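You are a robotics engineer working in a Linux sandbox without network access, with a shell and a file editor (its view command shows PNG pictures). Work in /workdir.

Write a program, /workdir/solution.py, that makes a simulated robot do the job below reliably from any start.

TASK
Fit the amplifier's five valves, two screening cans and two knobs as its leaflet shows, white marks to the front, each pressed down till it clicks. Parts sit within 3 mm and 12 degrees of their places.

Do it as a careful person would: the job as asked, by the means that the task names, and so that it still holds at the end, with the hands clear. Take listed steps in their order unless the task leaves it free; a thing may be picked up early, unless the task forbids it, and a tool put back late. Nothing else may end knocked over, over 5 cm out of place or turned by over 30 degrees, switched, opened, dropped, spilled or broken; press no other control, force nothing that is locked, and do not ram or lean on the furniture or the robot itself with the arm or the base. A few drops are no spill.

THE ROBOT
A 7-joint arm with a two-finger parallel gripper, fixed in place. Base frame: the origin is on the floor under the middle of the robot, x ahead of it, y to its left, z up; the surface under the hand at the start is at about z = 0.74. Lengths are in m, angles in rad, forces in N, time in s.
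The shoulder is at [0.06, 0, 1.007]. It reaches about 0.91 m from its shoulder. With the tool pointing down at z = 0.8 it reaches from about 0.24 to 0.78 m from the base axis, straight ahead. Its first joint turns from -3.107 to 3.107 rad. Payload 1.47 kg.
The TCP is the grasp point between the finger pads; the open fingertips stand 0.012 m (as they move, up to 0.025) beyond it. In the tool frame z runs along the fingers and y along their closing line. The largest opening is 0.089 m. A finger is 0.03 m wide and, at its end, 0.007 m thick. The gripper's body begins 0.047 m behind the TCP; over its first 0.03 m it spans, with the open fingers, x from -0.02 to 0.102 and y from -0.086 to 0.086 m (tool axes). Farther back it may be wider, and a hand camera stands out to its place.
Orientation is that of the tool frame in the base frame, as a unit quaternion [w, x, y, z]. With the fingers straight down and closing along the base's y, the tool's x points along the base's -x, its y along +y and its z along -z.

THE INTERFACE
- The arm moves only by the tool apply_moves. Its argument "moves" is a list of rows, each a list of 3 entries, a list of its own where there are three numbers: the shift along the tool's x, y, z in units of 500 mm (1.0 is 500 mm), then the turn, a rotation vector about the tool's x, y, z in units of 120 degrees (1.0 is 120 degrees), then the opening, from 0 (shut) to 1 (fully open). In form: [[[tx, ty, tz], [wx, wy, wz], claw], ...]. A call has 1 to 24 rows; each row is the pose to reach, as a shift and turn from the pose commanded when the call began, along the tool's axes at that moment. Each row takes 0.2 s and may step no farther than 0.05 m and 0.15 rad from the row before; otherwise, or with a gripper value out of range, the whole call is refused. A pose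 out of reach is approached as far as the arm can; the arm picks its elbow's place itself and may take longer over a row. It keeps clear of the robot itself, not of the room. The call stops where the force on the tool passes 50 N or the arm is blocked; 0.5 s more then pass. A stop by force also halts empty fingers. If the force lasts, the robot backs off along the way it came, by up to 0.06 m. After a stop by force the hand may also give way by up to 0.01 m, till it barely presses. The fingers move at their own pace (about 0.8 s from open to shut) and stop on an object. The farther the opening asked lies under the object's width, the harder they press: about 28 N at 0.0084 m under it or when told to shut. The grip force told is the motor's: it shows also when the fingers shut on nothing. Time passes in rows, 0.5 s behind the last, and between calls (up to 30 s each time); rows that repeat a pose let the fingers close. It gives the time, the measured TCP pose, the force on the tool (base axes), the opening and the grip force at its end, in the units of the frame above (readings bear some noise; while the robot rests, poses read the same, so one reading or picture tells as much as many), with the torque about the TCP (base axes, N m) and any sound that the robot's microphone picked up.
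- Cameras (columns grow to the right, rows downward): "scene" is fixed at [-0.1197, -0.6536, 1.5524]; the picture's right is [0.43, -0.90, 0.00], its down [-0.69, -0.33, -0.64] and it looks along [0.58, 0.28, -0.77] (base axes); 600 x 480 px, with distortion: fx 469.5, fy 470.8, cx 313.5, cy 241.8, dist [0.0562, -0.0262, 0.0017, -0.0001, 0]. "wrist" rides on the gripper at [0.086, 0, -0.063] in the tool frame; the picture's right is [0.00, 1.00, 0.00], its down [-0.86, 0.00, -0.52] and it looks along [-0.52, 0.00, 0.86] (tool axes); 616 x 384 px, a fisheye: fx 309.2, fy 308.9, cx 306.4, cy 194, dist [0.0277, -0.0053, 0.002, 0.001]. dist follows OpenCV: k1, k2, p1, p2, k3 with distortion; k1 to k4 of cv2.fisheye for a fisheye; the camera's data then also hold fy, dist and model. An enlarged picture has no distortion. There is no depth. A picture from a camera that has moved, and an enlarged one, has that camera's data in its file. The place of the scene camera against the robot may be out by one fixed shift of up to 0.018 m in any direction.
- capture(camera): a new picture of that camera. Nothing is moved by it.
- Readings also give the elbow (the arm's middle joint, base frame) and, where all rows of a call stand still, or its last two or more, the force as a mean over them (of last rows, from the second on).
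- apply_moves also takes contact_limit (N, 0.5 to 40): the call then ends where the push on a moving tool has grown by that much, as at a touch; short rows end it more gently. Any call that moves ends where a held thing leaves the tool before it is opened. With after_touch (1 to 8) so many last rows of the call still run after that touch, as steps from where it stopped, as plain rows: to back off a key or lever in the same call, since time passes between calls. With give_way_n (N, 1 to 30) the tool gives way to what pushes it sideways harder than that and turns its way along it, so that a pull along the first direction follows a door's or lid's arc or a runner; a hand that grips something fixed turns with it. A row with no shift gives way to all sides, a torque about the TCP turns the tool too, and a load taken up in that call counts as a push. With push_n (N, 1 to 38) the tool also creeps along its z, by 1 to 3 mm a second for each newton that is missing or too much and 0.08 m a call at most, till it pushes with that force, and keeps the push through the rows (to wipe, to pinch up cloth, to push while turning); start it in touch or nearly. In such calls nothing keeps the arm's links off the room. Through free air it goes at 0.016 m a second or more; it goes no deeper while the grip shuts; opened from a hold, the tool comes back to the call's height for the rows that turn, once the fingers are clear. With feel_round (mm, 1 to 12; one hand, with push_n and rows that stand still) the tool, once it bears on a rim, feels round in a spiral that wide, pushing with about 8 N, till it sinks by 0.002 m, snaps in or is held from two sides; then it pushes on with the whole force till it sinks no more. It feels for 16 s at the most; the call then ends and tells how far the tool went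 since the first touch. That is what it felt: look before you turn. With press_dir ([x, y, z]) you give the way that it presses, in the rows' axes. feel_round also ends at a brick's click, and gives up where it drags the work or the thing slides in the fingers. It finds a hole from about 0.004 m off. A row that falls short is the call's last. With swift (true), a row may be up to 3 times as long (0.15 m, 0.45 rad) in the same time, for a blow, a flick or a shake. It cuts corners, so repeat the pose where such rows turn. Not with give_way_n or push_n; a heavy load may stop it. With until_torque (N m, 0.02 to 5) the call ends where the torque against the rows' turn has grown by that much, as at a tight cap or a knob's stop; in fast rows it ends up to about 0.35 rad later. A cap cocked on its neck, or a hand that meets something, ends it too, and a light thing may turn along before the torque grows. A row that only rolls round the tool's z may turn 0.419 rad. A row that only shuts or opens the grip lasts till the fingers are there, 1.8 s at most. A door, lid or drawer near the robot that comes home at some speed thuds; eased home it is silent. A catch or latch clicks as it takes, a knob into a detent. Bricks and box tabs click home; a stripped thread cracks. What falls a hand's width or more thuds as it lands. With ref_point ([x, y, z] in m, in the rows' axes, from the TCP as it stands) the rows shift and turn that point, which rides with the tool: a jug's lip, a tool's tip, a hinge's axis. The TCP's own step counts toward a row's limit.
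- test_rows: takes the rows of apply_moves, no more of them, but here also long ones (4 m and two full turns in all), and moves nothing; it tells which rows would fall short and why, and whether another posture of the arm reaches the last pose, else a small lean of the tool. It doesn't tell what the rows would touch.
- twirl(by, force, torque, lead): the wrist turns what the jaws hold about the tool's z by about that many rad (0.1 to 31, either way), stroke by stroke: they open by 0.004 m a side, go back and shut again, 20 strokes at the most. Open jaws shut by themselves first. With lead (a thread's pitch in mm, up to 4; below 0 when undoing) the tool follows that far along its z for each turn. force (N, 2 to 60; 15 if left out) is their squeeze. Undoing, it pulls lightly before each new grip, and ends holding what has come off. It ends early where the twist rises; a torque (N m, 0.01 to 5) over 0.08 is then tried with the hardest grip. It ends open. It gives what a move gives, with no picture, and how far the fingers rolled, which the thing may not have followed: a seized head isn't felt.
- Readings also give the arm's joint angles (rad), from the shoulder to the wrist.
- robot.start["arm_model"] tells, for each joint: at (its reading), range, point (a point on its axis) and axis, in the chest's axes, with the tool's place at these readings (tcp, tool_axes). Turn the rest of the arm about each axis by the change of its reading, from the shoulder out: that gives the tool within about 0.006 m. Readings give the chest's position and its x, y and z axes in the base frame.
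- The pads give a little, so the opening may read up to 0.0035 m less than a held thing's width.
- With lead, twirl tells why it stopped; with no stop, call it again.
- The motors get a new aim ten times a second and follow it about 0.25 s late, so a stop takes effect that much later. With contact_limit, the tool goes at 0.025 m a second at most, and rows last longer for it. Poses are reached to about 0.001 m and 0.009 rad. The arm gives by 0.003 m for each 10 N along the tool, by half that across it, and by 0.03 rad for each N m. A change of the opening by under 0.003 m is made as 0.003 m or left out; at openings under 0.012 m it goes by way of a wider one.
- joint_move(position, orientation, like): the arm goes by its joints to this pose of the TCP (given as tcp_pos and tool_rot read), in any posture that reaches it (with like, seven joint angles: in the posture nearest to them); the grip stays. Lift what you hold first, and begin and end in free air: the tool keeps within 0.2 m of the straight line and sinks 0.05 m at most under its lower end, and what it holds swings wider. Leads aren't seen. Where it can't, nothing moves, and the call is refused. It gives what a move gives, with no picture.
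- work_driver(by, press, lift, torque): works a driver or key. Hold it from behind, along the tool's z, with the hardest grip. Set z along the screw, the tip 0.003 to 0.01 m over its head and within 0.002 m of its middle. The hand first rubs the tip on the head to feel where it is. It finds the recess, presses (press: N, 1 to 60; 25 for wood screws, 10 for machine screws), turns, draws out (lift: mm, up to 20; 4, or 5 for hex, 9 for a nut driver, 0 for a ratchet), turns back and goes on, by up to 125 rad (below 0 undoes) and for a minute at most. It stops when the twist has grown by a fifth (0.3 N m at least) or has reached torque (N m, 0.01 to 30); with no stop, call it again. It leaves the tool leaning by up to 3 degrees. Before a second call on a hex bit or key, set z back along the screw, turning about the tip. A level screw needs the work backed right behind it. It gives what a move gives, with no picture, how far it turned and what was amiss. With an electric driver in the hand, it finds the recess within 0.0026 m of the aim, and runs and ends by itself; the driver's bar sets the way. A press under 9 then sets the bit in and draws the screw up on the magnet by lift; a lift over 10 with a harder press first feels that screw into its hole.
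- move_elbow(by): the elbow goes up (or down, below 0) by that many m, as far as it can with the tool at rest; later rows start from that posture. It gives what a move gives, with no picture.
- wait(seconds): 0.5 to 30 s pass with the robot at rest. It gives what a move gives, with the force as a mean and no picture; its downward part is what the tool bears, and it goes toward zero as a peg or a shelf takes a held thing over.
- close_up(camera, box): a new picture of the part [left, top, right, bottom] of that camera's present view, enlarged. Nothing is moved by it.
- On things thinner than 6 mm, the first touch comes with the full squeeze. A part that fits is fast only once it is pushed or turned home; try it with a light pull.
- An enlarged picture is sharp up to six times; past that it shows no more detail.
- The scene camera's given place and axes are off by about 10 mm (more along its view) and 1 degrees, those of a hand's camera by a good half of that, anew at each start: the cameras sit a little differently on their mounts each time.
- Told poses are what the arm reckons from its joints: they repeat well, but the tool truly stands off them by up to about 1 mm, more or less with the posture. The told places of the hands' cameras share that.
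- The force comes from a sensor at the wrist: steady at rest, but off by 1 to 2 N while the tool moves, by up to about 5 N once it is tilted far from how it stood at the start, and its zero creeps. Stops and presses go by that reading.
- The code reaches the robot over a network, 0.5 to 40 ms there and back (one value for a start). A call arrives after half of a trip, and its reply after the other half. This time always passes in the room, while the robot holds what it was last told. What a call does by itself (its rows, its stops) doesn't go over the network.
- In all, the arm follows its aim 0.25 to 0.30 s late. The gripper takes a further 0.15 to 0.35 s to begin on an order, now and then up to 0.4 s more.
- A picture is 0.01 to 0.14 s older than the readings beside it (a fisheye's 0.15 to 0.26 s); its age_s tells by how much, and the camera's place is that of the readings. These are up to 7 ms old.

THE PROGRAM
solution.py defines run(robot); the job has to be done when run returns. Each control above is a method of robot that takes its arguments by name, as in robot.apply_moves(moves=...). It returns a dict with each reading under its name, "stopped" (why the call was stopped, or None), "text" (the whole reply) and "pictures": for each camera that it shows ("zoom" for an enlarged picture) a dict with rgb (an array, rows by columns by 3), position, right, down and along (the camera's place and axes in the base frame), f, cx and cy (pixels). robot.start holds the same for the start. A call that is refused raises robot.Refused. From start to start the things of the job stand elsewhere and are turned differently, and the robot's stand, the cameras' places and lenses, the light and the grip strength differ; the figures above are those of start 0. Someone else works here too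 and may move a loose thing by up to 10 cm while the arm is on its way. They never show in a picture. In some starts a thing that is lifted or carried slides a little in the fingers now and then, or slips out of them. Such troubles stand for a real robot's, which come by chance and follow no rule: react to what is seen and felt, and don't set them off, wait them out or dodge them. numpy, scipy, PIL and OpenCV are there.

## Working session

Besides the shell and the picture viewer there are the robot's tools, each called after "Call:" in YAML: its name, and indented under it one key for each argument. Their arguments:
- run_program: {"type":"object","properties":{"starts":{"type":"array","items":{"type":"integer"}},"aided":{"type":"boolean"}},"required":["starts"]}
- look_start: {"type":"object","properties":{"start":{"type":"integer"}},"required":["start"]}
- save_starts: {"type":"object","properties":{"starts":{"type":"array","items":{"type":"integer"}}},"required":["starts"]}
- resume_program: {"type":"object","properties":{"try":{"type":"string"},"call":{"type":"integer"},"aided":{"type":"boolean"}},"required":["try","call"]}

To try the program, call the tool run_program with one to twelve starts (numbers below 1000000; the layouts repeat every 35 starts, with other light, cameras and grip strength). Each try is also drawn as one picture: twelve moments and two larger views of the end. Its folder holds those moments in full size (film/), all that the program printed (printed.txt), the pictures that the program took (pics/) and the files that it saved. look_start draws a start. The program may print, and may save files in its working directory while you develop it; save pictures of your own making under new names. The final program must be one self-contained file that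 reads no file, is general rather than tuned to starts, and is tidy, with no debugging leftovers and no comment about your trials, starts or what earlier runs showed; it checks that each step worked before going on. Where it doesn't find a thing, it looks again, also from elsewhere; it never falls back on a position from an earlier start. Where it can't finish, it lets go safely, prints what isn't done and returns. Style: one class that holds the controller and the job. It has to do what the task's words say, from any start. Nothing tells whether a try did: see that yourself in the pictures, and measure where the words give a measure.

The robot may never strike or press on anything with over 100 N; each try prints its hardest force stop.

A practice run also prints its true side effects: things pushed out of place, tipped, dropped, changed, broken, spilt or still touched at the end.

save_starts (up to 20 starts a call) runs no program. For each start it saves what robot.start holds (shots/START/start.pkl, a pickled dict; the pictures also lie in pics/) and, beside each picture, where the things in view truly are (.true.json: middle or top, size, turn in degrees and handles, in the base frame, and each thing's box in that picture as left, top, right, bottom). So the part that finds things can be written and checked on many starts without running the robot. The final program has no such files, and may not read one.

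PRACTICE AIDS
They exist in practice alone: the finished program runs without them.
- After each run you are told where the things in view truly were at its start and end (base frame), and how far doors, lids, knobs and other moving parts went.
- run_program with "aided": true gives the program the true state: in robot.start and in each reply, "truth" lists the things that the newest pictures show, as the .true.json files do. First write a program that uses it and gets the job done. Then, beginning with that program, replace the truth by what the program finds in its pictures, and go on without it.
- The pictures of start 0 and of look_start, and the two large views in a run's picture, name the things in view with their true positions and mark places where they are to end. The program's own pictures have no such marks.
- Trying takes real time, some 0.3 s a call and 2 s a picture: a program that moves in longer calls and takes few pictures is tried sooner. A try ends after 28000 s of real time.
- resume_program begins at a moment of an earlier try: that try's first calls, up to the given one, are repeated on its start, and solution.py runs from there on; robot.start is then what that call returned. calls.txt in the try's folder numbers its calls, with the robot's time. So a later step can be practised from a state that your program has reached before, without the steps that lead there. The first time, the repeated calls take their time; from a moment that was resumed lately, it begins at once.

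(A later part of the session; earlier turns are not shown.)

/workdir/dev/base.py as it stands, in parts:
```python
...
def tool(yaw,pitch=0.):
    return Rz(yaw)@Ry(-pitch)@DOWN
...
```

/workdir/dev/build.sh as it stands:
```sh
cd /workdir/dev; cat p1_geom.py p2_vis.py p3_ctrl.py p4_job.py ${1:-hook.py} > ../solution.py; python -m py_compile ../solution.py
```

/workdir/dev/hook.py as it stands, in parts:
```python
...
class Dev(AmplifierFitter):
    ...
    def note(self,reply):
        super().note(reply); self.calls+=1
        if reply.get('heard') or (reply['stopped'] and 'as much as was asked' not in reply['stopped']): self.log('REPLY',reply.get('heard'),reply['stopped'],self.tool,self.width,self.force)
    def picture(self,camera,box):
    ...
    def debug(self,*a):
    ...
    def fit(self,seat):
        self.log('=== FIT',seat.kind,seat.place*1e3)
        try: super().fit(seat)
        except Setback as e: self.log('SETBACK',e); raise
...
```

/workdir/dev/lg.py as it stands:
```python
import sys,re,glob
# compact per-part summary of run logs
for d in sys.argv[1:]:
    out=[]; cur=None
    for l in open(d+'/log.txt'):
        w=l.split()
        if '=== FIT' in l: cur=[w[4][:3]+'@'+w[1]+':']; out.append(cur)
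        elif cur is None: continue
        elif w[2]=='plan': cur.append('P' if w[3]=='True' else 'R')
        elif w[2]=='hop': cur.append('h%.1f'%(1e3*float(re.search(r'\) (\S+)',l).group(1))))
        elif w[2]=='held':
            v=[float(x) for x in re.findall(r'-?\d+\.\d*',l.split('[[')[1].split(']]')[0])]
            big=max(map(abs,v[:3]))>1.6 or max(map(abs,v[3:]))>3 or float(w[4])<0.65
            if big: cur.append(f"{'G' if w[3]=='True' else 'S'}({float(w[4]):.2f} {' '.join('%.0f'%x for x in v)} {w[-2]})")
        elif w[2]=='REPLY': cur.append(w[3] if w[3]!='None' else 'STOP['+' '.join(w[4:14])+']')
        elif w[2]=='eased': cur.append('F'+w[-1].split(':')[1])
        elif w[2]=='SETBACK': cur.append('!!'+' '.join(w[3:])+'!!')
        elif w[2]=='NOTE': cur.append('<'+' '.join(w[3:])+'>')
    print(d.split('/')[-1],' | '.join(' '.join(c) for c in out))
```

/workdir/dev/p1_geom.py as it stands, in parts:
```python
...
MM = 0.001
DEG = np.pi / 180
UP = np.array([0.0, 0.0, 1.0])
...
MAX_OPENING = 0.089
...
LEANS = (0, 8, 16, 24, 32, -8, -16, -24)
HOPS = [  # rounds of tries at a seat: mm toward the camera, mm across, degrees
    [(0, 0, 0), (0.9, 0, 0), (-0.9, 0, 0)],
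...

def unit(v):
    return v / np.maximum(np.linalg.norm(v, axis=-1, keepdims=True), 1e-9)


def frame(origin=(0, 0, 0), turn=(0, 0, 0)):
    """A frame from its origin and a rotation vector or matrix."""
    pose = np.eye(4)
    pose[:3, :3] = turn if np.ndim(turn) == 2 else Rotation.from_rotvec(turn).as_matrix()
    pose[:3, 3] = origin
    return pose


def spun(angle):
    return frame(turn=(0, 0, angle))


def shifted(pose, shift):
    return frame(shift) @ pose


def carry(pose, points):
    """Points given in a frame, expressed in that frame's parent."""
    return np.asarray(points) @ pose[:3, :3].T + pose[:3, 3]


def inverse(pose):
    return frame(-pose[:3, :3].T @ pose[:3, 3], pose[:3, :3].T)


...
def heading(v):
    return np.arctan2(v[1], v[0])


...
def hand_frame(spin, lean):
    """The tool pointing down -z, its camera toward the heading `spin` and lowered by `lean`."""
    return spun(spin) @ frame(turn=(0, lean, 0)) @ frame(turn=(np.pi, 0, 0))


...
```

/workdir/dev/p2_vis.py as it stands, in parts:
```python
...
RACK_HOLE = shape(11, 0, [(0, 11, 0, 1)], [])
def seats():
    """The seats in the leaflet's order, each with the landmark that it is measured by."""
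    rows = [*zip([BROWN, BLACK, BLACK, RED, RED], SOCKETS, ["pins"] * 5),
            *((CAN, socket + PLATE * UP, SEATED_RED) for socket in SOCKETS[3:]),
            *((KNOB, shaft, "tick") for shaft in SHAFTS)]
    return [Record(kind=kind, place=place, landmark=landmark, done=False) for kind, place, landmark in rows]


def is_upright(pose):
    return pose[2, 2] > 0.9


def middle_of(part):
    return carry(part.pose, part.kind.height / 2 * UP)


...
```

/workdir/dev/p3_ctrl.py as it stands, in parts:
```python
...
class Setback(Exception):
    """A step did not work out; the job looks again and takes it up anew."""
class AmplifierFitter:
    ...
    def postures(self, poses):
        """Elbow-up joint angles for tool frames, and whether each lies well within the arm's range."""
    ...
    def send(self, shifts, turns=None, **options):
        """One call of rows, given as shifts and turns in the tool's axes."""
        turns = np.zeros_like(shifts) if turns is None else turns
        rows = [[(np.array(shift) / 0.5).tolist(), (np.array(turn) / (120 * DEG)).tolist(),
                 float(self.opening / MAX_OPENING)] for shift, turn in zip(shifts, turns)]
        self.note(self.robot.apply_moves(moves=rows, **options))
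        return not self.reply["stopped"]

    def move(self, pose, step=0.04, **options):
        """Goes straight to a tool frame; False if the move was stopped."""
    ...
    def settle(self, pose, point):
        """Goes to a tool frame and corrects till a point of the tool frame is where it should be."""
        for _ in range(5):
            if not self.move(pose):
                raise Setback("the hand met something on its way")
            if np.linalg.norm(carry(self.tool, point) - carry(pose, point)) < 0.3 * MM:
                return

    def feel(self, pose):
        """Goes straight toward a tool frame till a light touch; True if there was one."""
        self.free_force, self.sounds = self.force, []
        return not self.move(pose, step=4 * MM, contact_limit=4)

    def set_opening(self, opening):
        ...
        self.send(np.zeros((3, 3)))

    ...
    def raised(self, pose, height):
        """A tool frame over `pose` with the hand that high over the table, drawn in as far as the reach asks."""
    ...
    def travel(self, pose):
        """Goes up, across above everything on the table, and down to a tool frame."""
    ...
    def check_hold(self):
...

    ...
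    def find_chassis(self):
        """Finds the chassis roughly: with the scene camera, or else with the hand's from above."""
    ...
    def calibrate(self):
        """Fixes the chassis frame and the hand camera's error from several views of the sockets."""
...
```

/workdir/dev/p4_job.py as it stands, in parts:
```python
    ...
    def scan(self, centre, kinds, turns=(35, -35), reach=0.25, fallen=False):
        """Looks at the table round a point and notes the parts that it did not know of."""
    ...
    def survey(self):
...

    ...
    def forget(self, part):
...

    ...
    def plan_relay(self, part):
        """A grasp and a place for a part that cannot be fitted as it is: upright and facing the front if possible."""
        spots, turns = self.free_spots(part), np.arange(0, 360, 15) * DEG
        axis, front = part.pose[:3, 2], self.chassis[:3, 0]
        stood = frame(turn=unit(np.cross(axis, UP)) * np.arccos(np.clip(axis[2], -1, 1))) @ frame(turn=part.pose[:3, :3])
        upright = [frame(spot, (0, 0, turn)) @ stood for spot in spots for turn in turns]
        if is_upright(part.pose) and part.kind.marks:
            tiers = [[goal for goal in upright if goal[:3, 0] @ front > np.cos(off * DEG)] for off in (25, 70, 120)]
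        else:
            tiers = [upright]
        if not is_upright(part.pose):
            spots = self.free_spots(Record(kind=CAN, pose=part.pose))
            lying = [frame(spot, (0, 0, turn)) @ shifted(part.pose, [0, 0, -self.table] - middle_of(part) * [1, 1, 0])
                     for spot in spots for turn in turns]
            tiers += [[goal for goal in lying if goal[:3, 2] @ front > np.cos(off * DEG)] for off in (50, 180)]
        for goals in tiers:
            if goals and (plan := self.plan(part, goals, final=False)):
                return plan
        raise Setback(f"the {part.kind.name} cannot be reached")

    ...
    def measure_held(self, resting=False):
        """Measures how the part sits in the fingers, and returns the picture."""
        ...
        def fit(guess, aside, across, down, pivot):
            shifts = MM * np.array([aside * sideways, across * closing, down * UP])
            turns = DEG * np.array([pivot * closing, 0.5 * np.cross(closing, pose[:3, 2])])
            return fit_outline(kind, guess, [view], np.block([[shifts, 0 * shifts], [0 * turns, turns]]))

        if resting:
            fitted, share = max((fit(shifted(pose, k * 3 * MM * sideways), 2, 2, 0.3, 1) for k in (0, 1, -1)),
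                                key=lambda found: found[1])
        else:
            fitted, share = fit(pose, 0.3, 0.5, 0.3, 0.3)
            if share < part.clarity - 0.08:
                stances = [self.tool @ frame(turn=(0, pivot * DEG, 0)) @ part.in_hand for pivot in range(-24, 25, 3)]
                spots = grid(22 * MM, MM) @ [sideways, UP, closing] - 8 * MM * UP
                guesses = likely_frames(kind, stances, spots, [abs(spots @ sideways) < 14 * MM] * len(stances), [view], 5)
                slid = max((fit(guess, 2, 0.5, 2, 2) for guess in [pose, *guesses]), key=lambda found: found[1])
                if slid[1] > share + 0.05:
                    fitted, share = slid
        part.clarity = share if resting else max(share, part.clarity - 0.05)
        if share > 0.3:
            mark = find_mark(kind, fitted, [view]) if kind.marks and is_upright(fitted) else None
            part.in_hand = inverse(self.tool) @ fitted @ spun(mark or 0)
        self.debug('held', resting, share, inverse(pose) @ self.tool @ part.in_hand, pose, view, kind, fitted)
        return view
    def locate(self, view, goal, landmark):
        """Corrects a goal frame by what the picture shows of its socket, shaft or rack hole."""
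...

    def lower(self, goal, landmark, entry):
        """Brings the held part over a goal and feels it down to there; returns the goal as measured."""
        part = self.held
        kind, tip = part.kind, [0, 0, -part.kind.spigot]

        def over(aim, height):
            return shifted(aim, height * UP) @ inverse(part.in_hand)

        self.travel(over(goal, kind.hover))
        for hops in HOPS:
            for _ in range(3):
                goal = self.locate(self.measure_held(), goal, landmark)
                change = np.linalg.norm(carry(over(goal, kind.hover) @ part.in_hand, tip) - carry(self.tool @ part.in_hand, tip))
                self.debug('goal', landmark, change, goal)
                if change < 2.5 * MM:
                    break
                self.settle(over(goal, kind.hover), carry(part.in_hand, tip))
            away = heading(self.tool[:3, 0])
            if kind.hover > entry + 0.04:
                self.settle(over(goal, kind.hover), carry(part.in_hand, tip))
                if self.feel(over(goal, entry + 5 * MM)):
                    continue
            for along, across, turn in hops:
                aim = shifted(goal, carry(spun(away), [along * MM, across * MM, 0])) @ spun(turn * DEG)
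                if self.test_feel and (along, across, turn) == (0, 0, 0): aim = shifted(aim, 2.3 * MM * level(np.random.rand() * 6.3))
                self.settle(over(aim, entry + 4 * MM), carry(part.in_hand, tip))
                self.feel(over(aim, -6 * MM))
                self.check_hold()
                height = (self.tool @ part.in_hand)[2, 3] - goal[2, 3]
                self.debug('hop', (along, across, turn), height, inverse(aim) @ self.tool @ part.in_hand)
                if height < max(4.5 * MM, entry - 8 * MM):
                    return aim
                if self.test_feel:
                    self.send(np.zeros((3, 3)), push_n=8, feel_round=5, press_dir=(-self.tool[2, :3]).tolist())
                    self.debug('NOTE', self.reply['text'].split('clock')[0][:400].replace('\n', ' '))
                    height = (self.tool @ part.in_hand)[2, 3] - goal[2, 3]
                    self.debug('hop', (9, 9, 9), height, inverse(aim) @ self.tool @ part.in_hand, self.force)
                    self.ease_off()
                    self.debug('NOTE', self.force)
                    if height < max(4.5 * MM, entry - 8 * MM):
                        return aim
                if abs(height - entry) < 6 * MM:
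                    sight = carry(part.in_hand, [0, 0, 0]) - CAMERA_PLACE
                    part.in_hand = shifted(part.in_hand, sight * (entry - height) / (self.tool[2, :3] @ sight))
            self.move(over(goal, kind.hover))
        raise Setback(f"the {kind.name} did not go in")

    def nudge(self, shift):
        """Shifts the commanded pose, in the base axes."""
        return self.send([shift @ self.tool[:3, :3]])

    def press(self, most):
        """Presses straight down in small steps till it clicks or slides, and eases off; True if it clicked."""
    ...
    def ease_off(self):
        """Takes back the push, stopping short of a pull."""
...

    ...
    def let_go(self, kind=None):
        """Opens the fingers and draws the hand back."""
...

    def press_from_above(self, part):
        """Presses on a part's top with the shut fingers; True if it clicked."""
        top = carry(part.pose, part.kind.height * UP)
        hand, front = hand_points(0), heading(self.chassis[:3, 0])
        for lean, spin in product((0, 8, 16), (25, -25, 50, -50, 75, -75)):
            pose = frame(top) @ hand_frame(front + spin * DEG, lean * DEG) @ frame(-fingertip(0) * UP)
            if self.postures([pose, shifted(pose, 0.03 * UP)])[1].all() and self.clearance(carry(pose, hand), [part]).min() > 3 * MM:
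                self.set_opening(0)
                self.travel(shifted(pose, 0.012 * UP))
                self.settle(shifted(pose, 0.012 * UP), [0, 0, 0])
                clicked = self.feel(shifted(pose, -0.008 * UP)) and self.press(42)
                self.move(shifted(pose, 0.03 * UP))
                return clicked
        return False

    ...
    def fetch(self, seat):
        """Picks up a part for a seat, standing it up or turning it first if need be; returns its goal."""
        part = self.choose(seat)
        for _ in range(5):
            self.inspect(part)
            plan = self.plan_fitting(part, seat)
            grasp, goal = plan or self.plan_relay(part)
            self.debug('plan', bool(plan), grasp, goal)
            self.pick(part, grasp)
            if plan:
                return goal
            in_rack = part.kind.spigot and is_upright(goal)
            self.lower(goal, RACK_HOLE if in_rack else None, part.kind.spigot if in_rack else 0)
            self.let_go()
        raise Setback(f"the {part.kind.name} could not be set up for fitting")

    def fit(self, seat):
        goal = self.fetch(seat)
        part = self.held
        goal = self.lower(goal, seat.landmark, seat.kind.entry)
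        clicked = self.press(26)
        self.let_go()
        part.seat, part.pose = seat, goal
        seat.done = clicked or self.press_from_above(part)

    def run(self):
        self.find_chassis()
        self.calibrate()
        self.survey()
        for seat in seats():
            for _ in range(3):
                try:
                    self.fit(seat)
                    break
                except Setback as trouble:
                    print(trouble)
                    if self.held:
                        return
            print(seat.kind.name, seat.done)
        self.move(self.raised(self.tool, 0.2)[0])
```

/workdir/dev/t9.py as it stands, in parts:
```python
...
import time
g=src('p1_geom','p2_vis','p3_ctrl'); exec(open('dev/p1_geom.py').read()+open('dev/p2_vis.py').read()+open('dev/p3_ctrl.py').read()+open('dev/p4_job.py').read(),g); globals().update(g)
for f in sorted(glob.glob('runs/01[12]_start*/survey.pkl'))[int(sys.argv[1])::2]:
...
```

View /workdir/view/a.png

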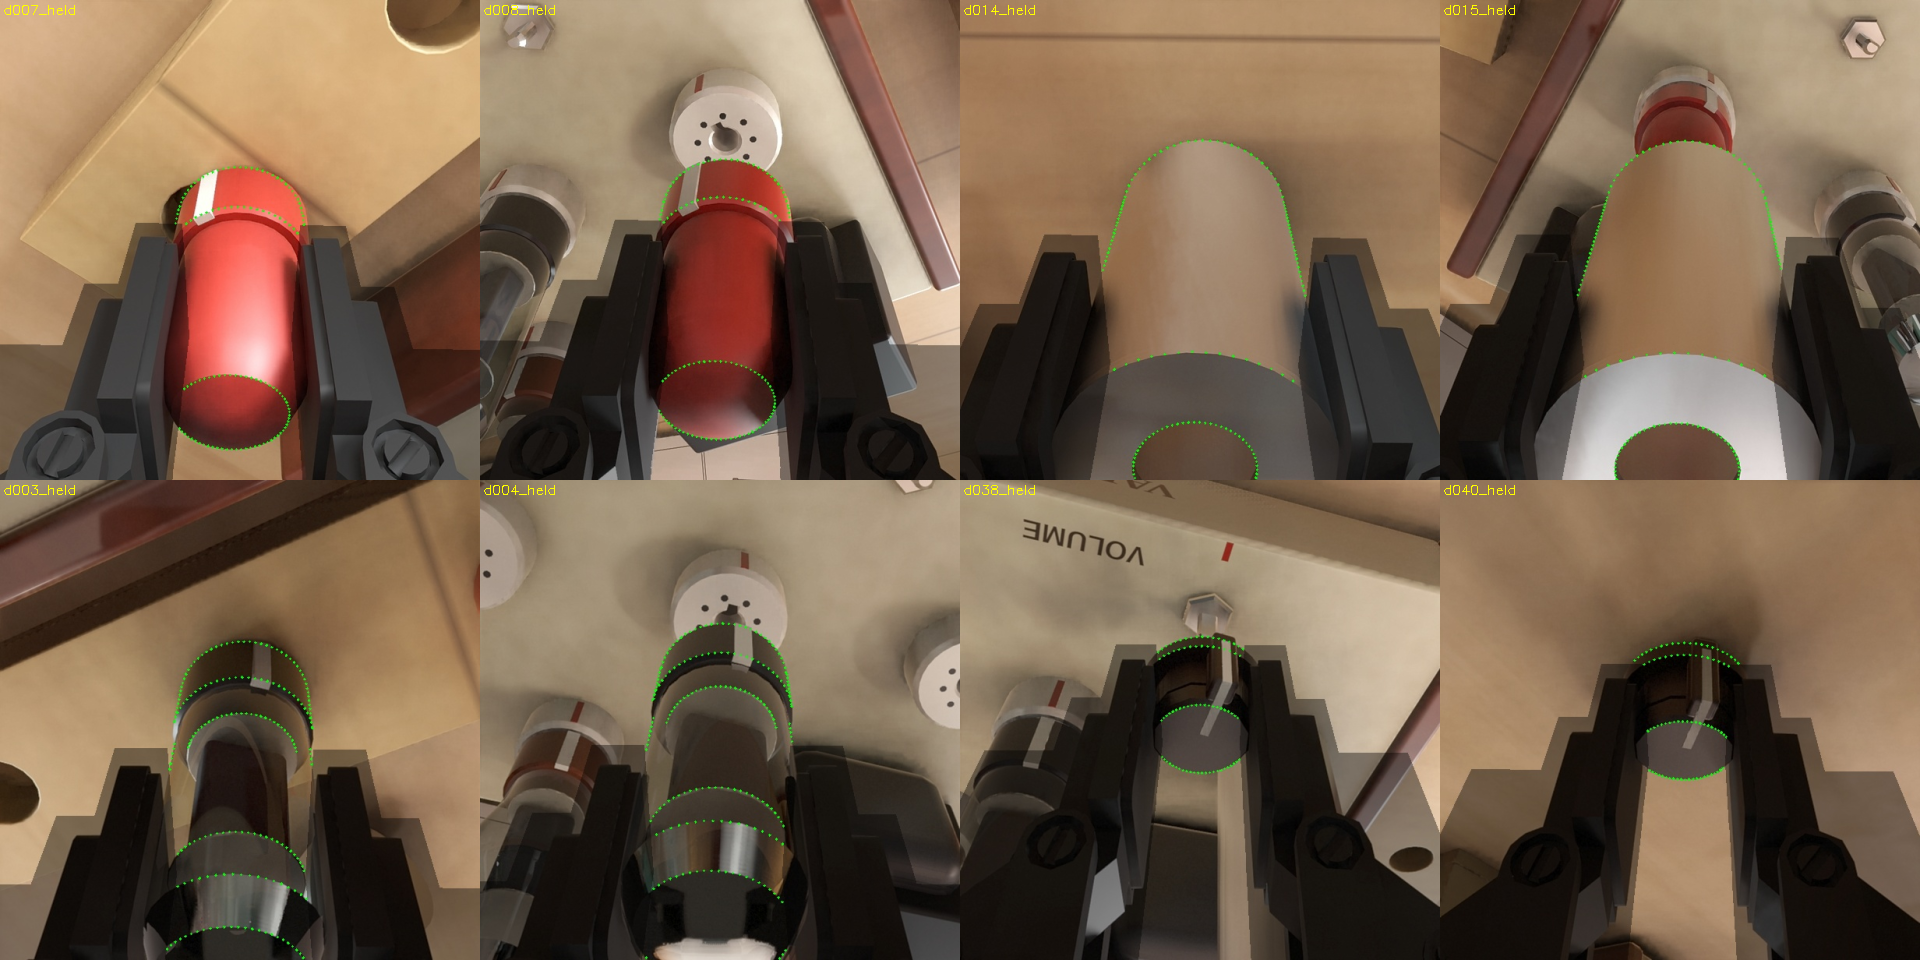

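```bash
cd /workdir; grep "hop\|NOTE\|REPLY\|FIT\|SETB" runs/016_start9/log.txt | cut -c1-260; grep -B4 -A3 SETBACK runs/016_start9/log.txt | cut -c1-200
```

```text
57s c35 === FIT brown valve [-56.   0.   0.]
105s c70 hop (0, 0, 0) 0.0134 [[-0.5 -0.  13.4] [-0.1  0.2  0.1]]
110s c71 REPLY None stopped in row 3: it sank and bears again, or is held from two sides; the commanded pose is now the measured one [[654.5  77.6 867.9] [ -24.5 -178.2   -0.9]] 0.0410 [-0.5   0.12  5.61]
110s c71 NOTE 
110s c71 hop (9, 9, 9) 0.0010 [[-1.2  2.4  1. ] [-0.3  0.3  0.1]] [-0.5   0.12  5.61]
111s c72 NOTE [ 0.3  0.2 -0.3]
116s c79 REPLY snap None [[655.1  78.5 866.1] [ 24.2 177.7   0.9]] 0.0407 [-2.9  0.9 18. ]
123s c85 === FIT black valve [ 12. -40.   0.]
166s c117 hop (0, 0, 0) 0.0016 [[-1.9 -0.   1.6] [ 0.1  0.6 -0.4]]
171s c123 REPLY snap None [[586.  120.8 871.3] [ 69.6 165.5  -0.2]] 0.0292 [-2.5 -0.3 19.9]
176s c128 === FIT black valve [12. 40.  0.]
216s c158 hop (0, 0, 0) 0.0126 [[ 0.2 -0.1 12.6] [-0.4  0.1  0.1]]
234s c159 NOTE 
234s c159 hop (9, 9, 9) -0.0000 [[-3.7 -1.  -0. ] [-0.  -0.8  0.1]] [-1.66  0.51  7.11]
236s c161 NOTE [-3.8  0.4  1.2]
272s c193 REPLY snap None [[590.4  36.8 908.2] [-38.7 174.9  -0.5]] 0.0000 [-7.6 -0.1 24.2]
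276s c198 === FIT red valve [  12. -120.    0.]
318s c231 hop (0, 0, 0) 0.0010 [[ 0.  -1.7  1. ] [-0.5  0.1  0.1]]
323s c238 REPLY snap None [[588.  199.2 852.9] [ 46.6 173.1   0.7]] 0.0263 [-4.4 -0.6 22.9]
328s c242 === FIT red valve [ 12. 120.   0.]
372s c271 hop (0, 0, 0) 0.0123 [[ 0.4 -0.7 12.3] [ 0.  -0.1 -0.3]]
381s c272 REPLY None stopped in row 3: it sank and bears again, or is held from two sides; the commanded pose is now the measured one [[586.3 -42.  853.9] [-46.6 171.5   0.4]] 0.0263 [-2.88  0.56  6.44]
381s c272 NOTE 
381s c272 hop (9, 9, 9) 0.0013 [[ 1.1 -0.7  1.3] [-0.5  1.9  0.7]] [-2.88  0.56  6.44]
382s c273 NOTE [-0.4 -0.1 -0.6]
387s c280 REPLY snap None [[587.2 -41.5 852.5] [-46.7 171.2   0.4]] 0.0266 [-1.   0.1 19.5]
393s c285 === FIT screening can [  12. -120.  -16.]
428s c304 SETBACK the screening can was not where it had been
428s c304 === FIT screening can [  12. -120.  -16.]
486s c340 hop (0, 0, 0) 0.0160 [[-0.5  1.1 16. ] [ 0.4 -0.1 -0.5]]
492s c341 REPLY None stopped in row 3: it sank and bears again, or is held from two sides; the commanded pose is now the measured one [[589.1 201.1 855.6] [ -63.2 -151.4   -7.5]] 0.0407 [-1.21 -0.65  6.1 ]
492s c341 NOTE 
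492s c341 hop (9, 9, 9) 0.0020 [[2.6 1.2 2. ] [ 0.9 -0.4 -0. ]] [-1.21 -0.65  6.1 ]
493s c342 NOTE [-0.3  0.2 -0.5]
497s c347 REPLY snap None [[589.3 198.7 853.6] [ -63.  -151.6   -8.1]] 0.0407 [-5.9 -4.8 15. ]
502s c351 === FIT screening can [ 12. 120. -16.]
560s c387 hop (0, 0, 0) 0.0157 [[ 0.2  0.1 15.7] [ 0.1 -0.3 -0. ]]
565s c388 REPLY None stopped in row 3: it sank and bears again, or is held from two sides; the commanded pose is now the measured one [[590.1 -40.4 855.3] [  46.6 -173.7    0.4]] 0.0407 [-1.42 -0.14  5.68]
565s c388 NOTE 
565s c388 hop (9, 9, 9) 0.0009 [[-1.6  2.5  0.9] [-0.1 -0.2  0.1]] [-1.42 -0.14  5.68]
566s c389 NOTE [-0.2 -0.2 -0.2]
589s c414 REPLY snap None [[584.9 -40.5 890.1] [-38.4 175.2  -0.2]] 0.0000 [-4.9  1.3 23.8]
593s c419 === FIT knob [ 68. -80. -12.]
633s c448 hop (0, 0, 0) 0.0112 [[-0.  -0.1 11.2] [ 0.1 -0.   0.1]]
638s c449 REPLY None stopped in row 3: it sank and bears again, or is held from two sides; the commanded pose is now the measured one [[531.5 159.2 820.9] [ 23.7 178.2  -0.2]] 0.0230 [-1.3  -0.11  5.94]
638s c449 NOTE 
638s c449 hop (9, 9, 9) 0.0007 [[0.7 1.8 0.7] [-0.1  0.3 -0.4]] [-1.3  -0.11  5.94]
639s c450 NOTE [-0.4 -0.1 -0.3]
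643s c456 REPLY snap None [[531.1 158.9 819.7] [ 23.8 177.6   0.2]] 0.0230 [-4.6 -1.5 19. ]
649s c461 === FIT knob [ 68.  80. -12.]
700s c491 hop (0, 0, 0) 0.0106 [[-0.6 -0.5 10.6] [-0.1 -0.  -0.2]]
704s c492 REPLY None stopped in row 3: it sank and bears again, or is held from two sides; the commanded pose is now the measured one [[532.   -1.7 820.7] [ 28.  177.2   0.4]] 0.0230 [-1.84  1.13  5.76]
704s c492 NOTE 
704s c492 hop (9, 9, 9) 0.0003 [[ 0.8 -0.2  0.3] [-0.2  0.1 -0.2]] [-1.84  1.13  5.76]
704s c493 NOTE [-0.3 -0.2  0. ]
709s c499 REPLY snap None [[531.6  -1.3 819.5] [ 27.9 176.7   0.2]] 0.0230 [-5.9  0.2 21. ]
393s c285 === FIT screening can [  12. -120.  -16.]
406s c293 refit screening can 0.8929 [[-0.4 -0.6  0.3] [-0.1 -0.2  0. ]] d22 0.0493
406s c293 plan True [[ 0.  0. 68.] [180.   0.   0.]] [[587.6 198.8 786.2] [  0.    0.  134.9]]
416s c297 refit screening can 0.0708 [[-1.7  0.   0. ] [-0. -0.  0.]] d23 0.0634
428s c304 SETBACK the screening can was not where it had been
428s c304 === FIT screening can [  12. -120.  -16.]
444s c311 refit screening can 0.6198 [[-0.6 -0.8 -0.5] [-0.1  0.1  0. ]] d24 0.0634
444s c311 plan True [[ 0.  0. 68.] [178.2  -0.   25.1]] [[587.6 198.8 786.2] [  0.    0.  134.9]]
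```

```bash
cd /workdir; python - <<'E'
s=open('dev/p4_job.py').read()
a=s.index('    def lower(self'); b=s.index('    def nudge')
s=s[:a]+'''    def lower(self, goal, landmark, entry):
        """Brings the held part over a goal and feels it down to there; returns the goal as measured."""
        part = self.held
        kind = part.kind

        def over(aim, height):
            return shifted(aim, height * UP) @ inverse(part.in_hand)

        def settle_over(aim, height):
            self.settle(over(aim, height), carry(part.in_hand, -kind.spigot * UP))

        def height_left():
            self.check_hold()
            return (self.tool @ part.in_hand)[2, 3] - goal[2, 3]

        self.travel(over(goal, kind.hover))
        for turn, reach in ((0, 4), (0, 6), (6, 6), (-6, 8)):
            for _ in range(3):
                goal = self.locate(self.measure_held(), goal, landmark)
                change = np.linalg.norm((over(goal, kind.hover) - self.tool)[:3, 3])
                self.debug('goal', landmark, change, goal)
                if change < 4 * MM:
                    break
                settle_over(goal, kind.hover)
            aim = goal @ spun(turn * DEG * is_upright(goal))
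            if kind.hover > entry + 0.05:
                settle_over(aim, kind.hover)
                self.feel(over(aim, entry + 8 * MM))
            if height_left() < entry + 0.03:
                settle_over(aim, entry + 5 * MM)
                self.feel(over(aim, -6 * MM))
            self.debug('hop', (0, 0, turn), height_left(), inverse(aim) @ self.tool @ part.in_hand)
            if entry and 4 * MM < height_left() < entry + 6 * MM:
                self.send(np.zeros((3, 3)), push_n=8, feel_round=reach, press_dir=(-self.tool[2, :3]).tolist())
                self.ease_off()
                self.debug('hop', (9, 9, 9), height_left(), inverse(aim) @ self.tool @ part.in_hand)
            if height_left() < entry / 2 + 4 * MM:
                self.measure_held()
                off = inverse(goal) @ self.tool @ part.in_hand
                self.debug('off', off)
                if height_left() < 5 * MM and np.linalg.norm(off[:3, 3]) < 8 * MM and off[2, 2] > np.cos(8 * DEG):
                    return goal
            self.move(shifted(self.tool, (kind.hover - height_left()) * UP))
        raise Setback(f"the {kind.name} did not go down into its place")

'''+s[b:]
s=s.replace('''            lying = [frame(spot, (0, 0, turn)) @ shifted(part.pose, [0, 0, -self.table] - middle_of(part) * [1, 1, 0])
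                     for spot in spots for turn in turns]
            tiers += [[goal for goal in lying if goal[:3, 2] @ front > np.cos(off * DEG)] for off in (50, 180)]
''','''            lying = np.array([frame(spot, (0, 0, turn)) @ shifted(part.pose, -middle_of(part) * [1, 1, 0] - self.table * UP)
                              for spot in spots for turn in turns]).reshape(-1, 4, 4)
            raising = frame(0.7 * part.kind.height * UP) @ hand_frame(heading(part.pose[2, :3]), 50 * DEG)
            handy = self.postures(lying @ raising)[1] & self.postures(lying @ raising @ frame(-0.1 * UP))[1]
            tiers += [[goal for goal in lying[handy] if abs(goal[:3, 2] @ front) < 0.8], list(lying[handy]), list(lying)]
''')
s=s.replace("            fitted, share = fit(pose, 0.3, 0.5, 0.3, 0.3)","            fitted, share = fit(pose, 0.3, 1, 0.3, 0.3)").replace("fit(guess, 2, 0.5, 2, 2)","fit(guess, 2, 1, 2, 2)")
a=s.index('    def fit(self, seat)')
s=s[:a]+'''    def fit(self, seat):
        """Fits a part to a seat; True once it has clicked."""
        if not seat.part:
            goal = self.lower(self.fetch(seat), seat.landmark, seat.kind.entry)
            seat.part, self.held.seat = self.held, seat
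            clicked = self.press(26)
            self.let_go()
            seat.part.pose = goal
            if clicked:
                return True
        return self.press_from_above(seat.part)

    def recover(self):
        """Gets the hand empty after a setback, and looks for a part that has slipped out of it."""
        part = self.held
        if part and self.width > 0.5 * part.kind.width:
            try:
                self.put_down(part.pose)
                return
            except Setback:
                self.let_go()
        if part:
            self.held = None
            self.forget(part)
            self.set_opening(MAX_OPENING)
            self.scan(self.tool[:3, 3] * [1, 1, 0] + (self.table + 0.02) * UP, [part.kind], fallen=True)

    def run(self):
        self.find_chassis()
        self.calibrate()
        self.survey()
        for seat in seats():
            for _ in range(5):
                try:
                    seat.done = self.fit(seat)
                    if seat.done:
                        break
                except Setback as trouble:
                    print(trouble)
                    self.recover()
            if not seat.done:
                print("NOT DONE", seat.kind.name)
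                break
        self.move(self.raised(self.tool, 0.2)[0])
'''
s=s.replace('''            in_rack = part.kind.spigot and is_upright(goal)
            self.lower(goal, RACK_HOLE if in_rack else None, part.kind.spigot if in_rack else 0)
            self.let_go()
''','''            self.put_down(goal)
''')
s=s.replace('''    def press_from_above''','''    def put_down(self, goal):
        """Sets the held part on the table, or a valve in a rack hole."""
        spigot = self.held.kind.spigot * is_upright(goal)
        self.lower(goal, RACK_HOLE if spigot else None, spigot)
        self.let_go()

    def press_from_above''')
open('dev/p4_job.py','w').write(s)
s=open('dev/p2_vis.py').read()
s=s.replace("landmark=landmark, done=False)","landmark=landmark, part=None, done=False)")
open('dev/p2_vis.py','w').write(s)
s=open('dev/p1_geom.py').read()
a=s.index('HOPS = ['); b=s.index('\n\ndef unit')
s=s[:a]+s[b:]
open('dev/p1_geom.py','w').write(s)
s=open('dev/hook.py').read()
s=s.replace("try: super().fit(seat)","try: return super().fit(seat)")
s=s.replace("if reply.get('heard') or (reply['stopped'] and 'as much as was asked' not in reply['stopped'])","if reply.get('heard') or (reply['stopped'] and 'as much as was asked' not in reply['stopped'] and 'it sank' not in reply['stopped'])")
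open('dev/hook.py','w').write(s)
E
sh dev/build.sh
```

```text
(no output)
```

Call:
run_program:
  starts: [0,13,26,28,30,21]

```text
start 0: the program ran to its end; ended at 694 s after 485 calls; force stops 0; side effects: none; picture: runs/017_start0/film.png
truly, at the start (base frame, m): brown based valve middle [0.722, -0.343, 0.798], turned -116.0 degrees; black based valve middle [0.67, -0.289, 0.796], turned -86.0 degrees; black based valve middle [0.327, -0.624, 0.796], turned 175.0 degrees; red valve middle [0.274, -0.571, 0.784], turned -100.0 degrees; red valve middle [0.618, -0.235, 0.784], turned -171.0 degrees; screening can middle [0.789, -0.268, 0.78], turned -162.0 degrees; screening can middle [0.208, -0.693, 0.76], turned -133.0 degrees; pointer knob middle [0.471, -0.167, 0.749], turned -75.0 degrees; pointer knob middle [0.14, -0.502, 0.749], turned -133.0 degrees; amplifier chassis middle [0.481, -0.438, 0.792], turned -135.0 degrees; long valve rack middle [0.67, -0.289, 0.751], turned -136.0 degrees; short valve rack middle [0.301, -0.598, 0.751], turned -135.0 degrees
truly, at the end (base frame, m): brown based valve middle [0.52, -0.478, 0.838], turned -135.0 degrees; black based valve middle [0.501, -0.402, 0.836], turned -134.0 degrees; black based valve middle [0.444, -0.458, 0.836], turned -135.0 degrees; red valve middle [0.387, -0.515, 0.824], turned -135.0 degrees; screening can middle [0.557, -0.345, 0.826], turned -1.0 degrees; screening can middle [0.387, -0.515, 0.826], turned 165.0 degrees; pointer knob middle [0.489, -0.333, 0.799], turned -134.0 degrees; pointer knob middle [0.375, -0.446, 0.799], turned -135.0 degrees; amplifier chassis middle [0.481, -0.438, 0.792], turned -135.0 degrees; short valve rack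 middle [0.301, -0.597, 0.751], turned -135.0 degrees; long valve rack middle [0.67, -0.289, 0.751], turned -136.0 degrees; amplifier leaflet middle [0.732, -0.612, 0.873], turned -137.0 degrees

start 13: the program crashed; ended at 372 s after 289 calls; force stops 0; side effects: va can1 is still touched; picture: runs/017_start13/film.png
truly, at the start (base frame, m): brown based valve middle [0.631, 0.073, 0.798], turned -65.0 degrees; black based valve middle [0.556, 0.066, 0.796], turned -35.0 degrees; black based valve middle [0.62, -0.399, 0.796], turned -137.0 degrees; red valve middle [0.545, -0.403, 0.784], turned -52.0 degrees; red valve middle [0.481, 0.06, 0.784], turned -120.0 degrees; screening can middle [0.603, 0.204, 0.76], turned -11.0 degrees; screening can middle [0.642, -0.499, 0.76], turned -97.0 degrees; pointer knob middle [0.462, 0.174, 0.749], turned -120.0 degrees; pointer knob middle [0.437, -0.397, 0.749], turned -2.0 degrees; short valve rack middle [0.582, -0.401, 0.751], turned -87.0 degrees; amplifier chassis middle [0.6, -0.17, 0.792], turned -90.0 degrees
truly, at the end (base frame, m): brown based valve middle [0.656, -0.17, 0.838], turned -90.0 degrees; black based valve middle [0.588, -0.13, 0.836], turned -90.0 degrees; black based valve middle [0.588, -0.21, 0.836], turned -90.0 degrees; red valve middle [0.588, -0.29, 0.824], turned -90.0 degrees; red valve middle [0.588, -0.05, 0.824], turned -90.0 degrees; screening can middle [0.602, 0.203, 0.95], turned 87.0 degrees; screening can middle [0.642, -0.499, 0.76], turned -97.0 degrees; pointer knob middle [0.462, 0.174, 0.749], turned -120.0 degrees; pointer knob middle [0.437, -0.397, 0.749], turned -2.0 degrees; long valve rack middle [0.556, 0.066, 0.751], turned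 -85.0 degrees; spool of wire middle [0.91, 0.23, 0.76], turned -90.0 degrees; amplifier chassis middle [0.6, -0.17, 0.792], turned -90.0 degrees; cream rudder middle [0.54, 0.591, 0.771], turned 90.0 degrees; leeboard middle [0.595, 0.604, 0.771], turned 0.0 degrees; steering wheel middle [0.65, 0.608, 0.79], turned -90.0 degrees
Traceback (most recent call last):
  File "solution.py", line 1221, in run
    Dev(robot).run()
    ~~~~~~~~~~~~~~^^
  File "solution.py", line 1166, in run
    seat.done = self.fit(seat)
                ~~~~~~~~^^^^^^
  File "solution.py", line 1218, in fit
    try: return super().fit(seat)
                ~~~~~~~~~~~^^^^^^
  File "solution.py", line 1135, in fit
    goal = self.lower(self.fetch(seat), seat.landmark, seat.kind.entry)
                      ~~~~~~~~~~^^^^^^
  File "solution.py", line 1129, in fetch
    self.put_down(goal)
    ~~~~~~~~~~~~~^^^^^^
  File "solution.py", line 1098, in put_down
    self.lower(goal, RACK_HOLE if spigot else None, spigot)
    ~~~~~~~~~~^^^^^^^^^^^^^^^^^^^^^^^^^^^^^^^^^^^^^^^^^^^^^
  File "solution.py", line 1026, in lower
    self.travel(over(goal, kind.hover))
    ~~~~~~~~~~~^^^^^^^^^^^^^^^^^^^^^^^^
  File "solution.py", line 637, in travel
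    self.note(self.robot.joint_move(position=end[:3, 3].tolist(), like=last.tolist(),
              ~~~~~~~~~~~~~~~~~~~~~^^^^^^^^^^^^^^^^^^^^^^^^^^^^^^^^^^^^^^^^^^^^^^^^^^
Refused: it found no way there; nothing moved

start 26: the program crashed; ended at 390 s after 292 calls; force stops 0; side effects: va can1 is still touched; picture: runs/017_start26/film.png
truly, at the start (base frame, m): brown based valve middle [0.588, 0.509, 0.798], turned -71.0 degrees; black based valve middle [0.513, 0.51, 0.796], turned -41.0 degrees; black based valve middle [0.735, 0.003, 0.796], turned -148.0 degrees; red valve middle [0.661, 0.014, 0.784], turned -63.0 degrees; red valve middle [0.438, 0.511, 0.784], turned -126.0 degrees; screening can middle [0.586, 0.618, 0.78], turned -99.0 degrees; screening can middle [0.463, 0.03, 0.78], turned -53.0 degrees; pointer knob middle [0.361, 0.567, 0.749], turned 177.0 degrees; pointer knob middle [0.522, -0.101, 0.749], turned -9.0 degrees
truly, at the end (base frame, m): brown based valve middle [0.656, 0.28, 0.838], turned -90.0 degrees; black based valve middle [0.588, 0.32, 0.836], turned -90.0 degrees; black based valve middle [0.588, 0.24, 0.836], turned -89.0 degrees; red valve middle [0.588, 0.4, 0.824], turned -89.0 degrees; screening can middle [0.576, 0.607, 0.931], turned -99.0 degrees; screening can middle [0.463, 0.03, 0.78], turned -53.0 degrees; pointer knob middle [0.361, 0.567, 0.749], turned 177.0 degrees; long valve rack middle [0.513, 0.51, 0.751], turned -91.0 degrees; amplifier chassis middle [0.6, 0.28, 0.792], turned -90.0 degrees; spool of wire middle [0.91, 0.68, 0.76], turned -90.0 degrees
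Traceback (most recent call last):
  File "solution.py", line 1221, in run
    Dev(robot).run()
    ~~~~~~~~~~~~~~^^
  File "solution.py", line 1166, in run
    seat.done = self.fit(seat)
                ~~~~~~~~^^^^^^
  File "solution.py", line 1218, in fit
    try: return super().fit(seat)
                ~~~~~~~~~~~^^^^^^
  File "solution.py", line 1135, in fit
    goal = self.lower(self.fetch(seat), seat.landmark, seat.kind.entry)
  File "solution.py", line 1026, in lower
    self.travel(over(goal, kind.hover))
    ~~~~~~~~~~~^^^^^^^^^^^^^^^^^^^^^^^^
  File "solution.py", line 637, in travel
    self.note(self.robot.joint_move(position=end[:3, 3].tolist(), like=last.tolist(),
              ~~~~~~~~~~~~~~~~~~~~~^^^^^^^^^^^^^^^^^^^^^^^^^^^^^^^^^^^^^^^^^^^^^^^^^^
Refused: it found no way there; nothing moved

start 28: the program ran to its end; ended at 1499 s after 1148 calls; force stops 0; side effects: none; picture: runs/017_start28/film.png
truly, at the start (base frame, m): brown based valve middle [0.717, 0.209, 0.798], turned -74.0 degrees; black based valve middle [0.642, 0.213, 0.796], turned -44.0 degrees; black based valve middle [0.697, -0.26, 0.796], turned -143.0 degrees; red valve middle [0.628, -0.263, 0.784], turned -95.0 degrees; red valve middle [0.567, 0.218, 0.784], turned -129.0 degrees; screening can middle [0.638, 0.317, 0.76], turned 73.0 degrees; screening can middle [0.715, -0.348, 0.78], turned -64.0 degrees; pointer knob middle [0.473, 0.287, 0.749], turned -121.0 degrees; pointer knob middle [0.648, -0.367, 0.749], turned 32.0 degrees; amplifier chassis middle [0.65, -0.02, 0.792], turned -90.0 degrees
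truly, at the end (base frame, m): brown based valve middle [0.706, -0.02, 0.838], turned -90.0 degrees; black based valve middle [0.638, 0.02, 0.836], turned -90.0 degrees; black based valve middle [0.638, -0.06, 0.836], turned -90.0 degrees; red valve middle [0.638, -0.14, 0.824], turned -90.0 degrees; red valve middle [0.638, 0.1, 0.824], turned -90.0 degrees; screening can middle [0.638, 0.1, 0.826], turned -150.0 degrees; screening can middle [0.638, -0.14, 0.826], turned 146.0 degrees; pointer knob middle [0.581, 0.06, 0.799], turned -90.0 degrees; pointer knob middle [0.581, -0.1, 0.799], turned -100.0 degrees; amplifier chassis middle [0.65, -0.02, 0.792], turned -90.0 degrees; short valve rack middle [0.66, -0.257, 0.751], turned -93.0 degrees; amplifier leaflet middle [0.895, -0.068, 0.873], turned -100.0 degrees; long valve rack middle [0.642, 0.214, 0.751], turned -94.0 degrees
the knob could not be set up for fitting
the knob could not be set up for fitting
the knob could not be set up for fitting

start 30: the program ran to its end; ended at 779 s after 551 calls; force stops 0; side effects: none; picture: runs/017_start30/film.png
truly, at the start (base frame, m): brown based valve middle [0.724, 0.205, 0.798], turned -74.0 degrees; black based valve middle [0.649, 0.21, 0.796], turned -44.0 degrees; black based valve middle [0.61, -0.253, 0.796], turned -140.0 degrees; red valve middle [0.535, -0.252, 0.784], turned -55.0 degrees; red valve middle [0.574, 0.214, 0.784], turned -129.0 degrees; screening can middle [0.581, 0.309, 0.76], turned -170.0 degrees; screening can middle [0.63, -0.374, 0.76], turned -121.0 degrees; pointer knob middle [0.415, 0.311, 0.749], turned -180.0 degrees; pointer knob middle [0.482, -0.353, 0.749], turned -42.0 degrees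; short valve rack middle [0.572, -0.252, 0.751], turned -90.0 degrees
truly, at the end (base frame, m): brown based valve middle [0.656, -0.02, 0.838], turned -90.0 degrees; black based valve middle [0.588, 0.02, 0.836], turned -90.0 degrees; black based valve middle [0.588, -0.06, 0.836], turned -89.0 degrees; red valve middle [0.588, -0.14, 0.824], turned -90.0 degrees; red valve middle [0.588, 0.1, 0.824], turned -90.0 degrees; screening can middle [0.588, 0.1, 0.826], turned -148.0 degrees; screening can middle [0.588, -0.14, 0.826], turned -151.0 degrees; pointer knob middle [0.531, 0.06, 0.799], turned -90.0 degrees; pointer knob middle [0.531, -0.1, 0.799], turned -90.0 degrees; amplifier chassis middle [0.6, -0.02, 0.792], turned -90.0 degrees; short valve rack middle [0.572, -0.252, 0.751], turned -90.0 degrees; amplifier leaflet middle [0.83, -0.115, 0.873], turned -95.0 degrees; long valve rack middle [0.649, 0.209, 0.751], turned -94.0 degrees
the knob was not where it had been

start 21: the program ran to its end; ended at 699 s after 526 calls; force stops 0; side effects: none; picture: runs/017_start21/film.png
truly, at the start (base frame, m): brown based valve middle [0.711, 0.062, 0.798], turned -69.0 degrees; black based valve middle [0.636, 0.06, 0.796], turned -39.0 degrees; black based valve middle [0.599, -0.393, 0.796], turned -139.0 degrees; red valve middle [0.524, -0.394, 0.784], turned -54.0 degrees; red valve middle [0.561, 0.059, 0.784], turned -124.0 degrees; screening can middle [0.672, 0.189, 0.78], turned -74.0 degrees; screening can middle [0.61, -0.506, 0.76], turned -95.0 degrees; pointer knob middle [0.449, 0.03, 0.749], turned -111.0 degrees; pointer knob middle [0.532, -0.504, 0.749], turned -15.0 degrees; short valve rack middle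 [0.561, -0.393, 0.751], turned -89.0 degrees; amplifier chassis middle [0.6, -0.17, 0.792], turned -90.0 degrees
truly, at the end (base frame, m): brown based valve middle [0.656, -0.17, 0.838], turned -90.0 degrees; black based valve middle [0.588, -0.13, 0.836], turned -90.0 degrees; black based valve middle [0.588, -0.21, 0.836], turned -90.0 degrees; red valve middle [0.588, -0.29, 0.824], turned -90.0 degrees; red valve middle [0.588, -0.05, 0.824], turned -90.0 degrees; screening can middle [0.588, -0.05, 0.826], turned 133.0 degrees; screening can middle [0.588, -0.29, 0.826], turned -140.0 degrees; pointer knob middle [0.531, -0.09, 0.799], turned -90.0 degrees; pointer knob middle [0.531, -0.25, 0.799], turned -91.0 degrees; amplifier chassis middle [0.6, -0.17, 0.792], turned -90.0 degrees; short valve rack middle [0.561, -0.393, 0.751], turned -89.0 degrees; amplifier leaflet middle [0.863, -0.209, 0.873], turned -89.0 degrees; long valve rack middle [0.636, 0.06, 0.751], turned -89.0 degrees
```

```bash
cd /workdir; python dev/lg.py runs/017*
```

```text
Traceback (most recent call last):
  File "/workdir/dev/lg.py", line 16, in <module>
    elif w[2]=='eased': cur.append('F'+w[-1].split(':')[1])
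                                       ~~~~~~~~~~~~~~~~^^^
IndexError: list index out of range
```

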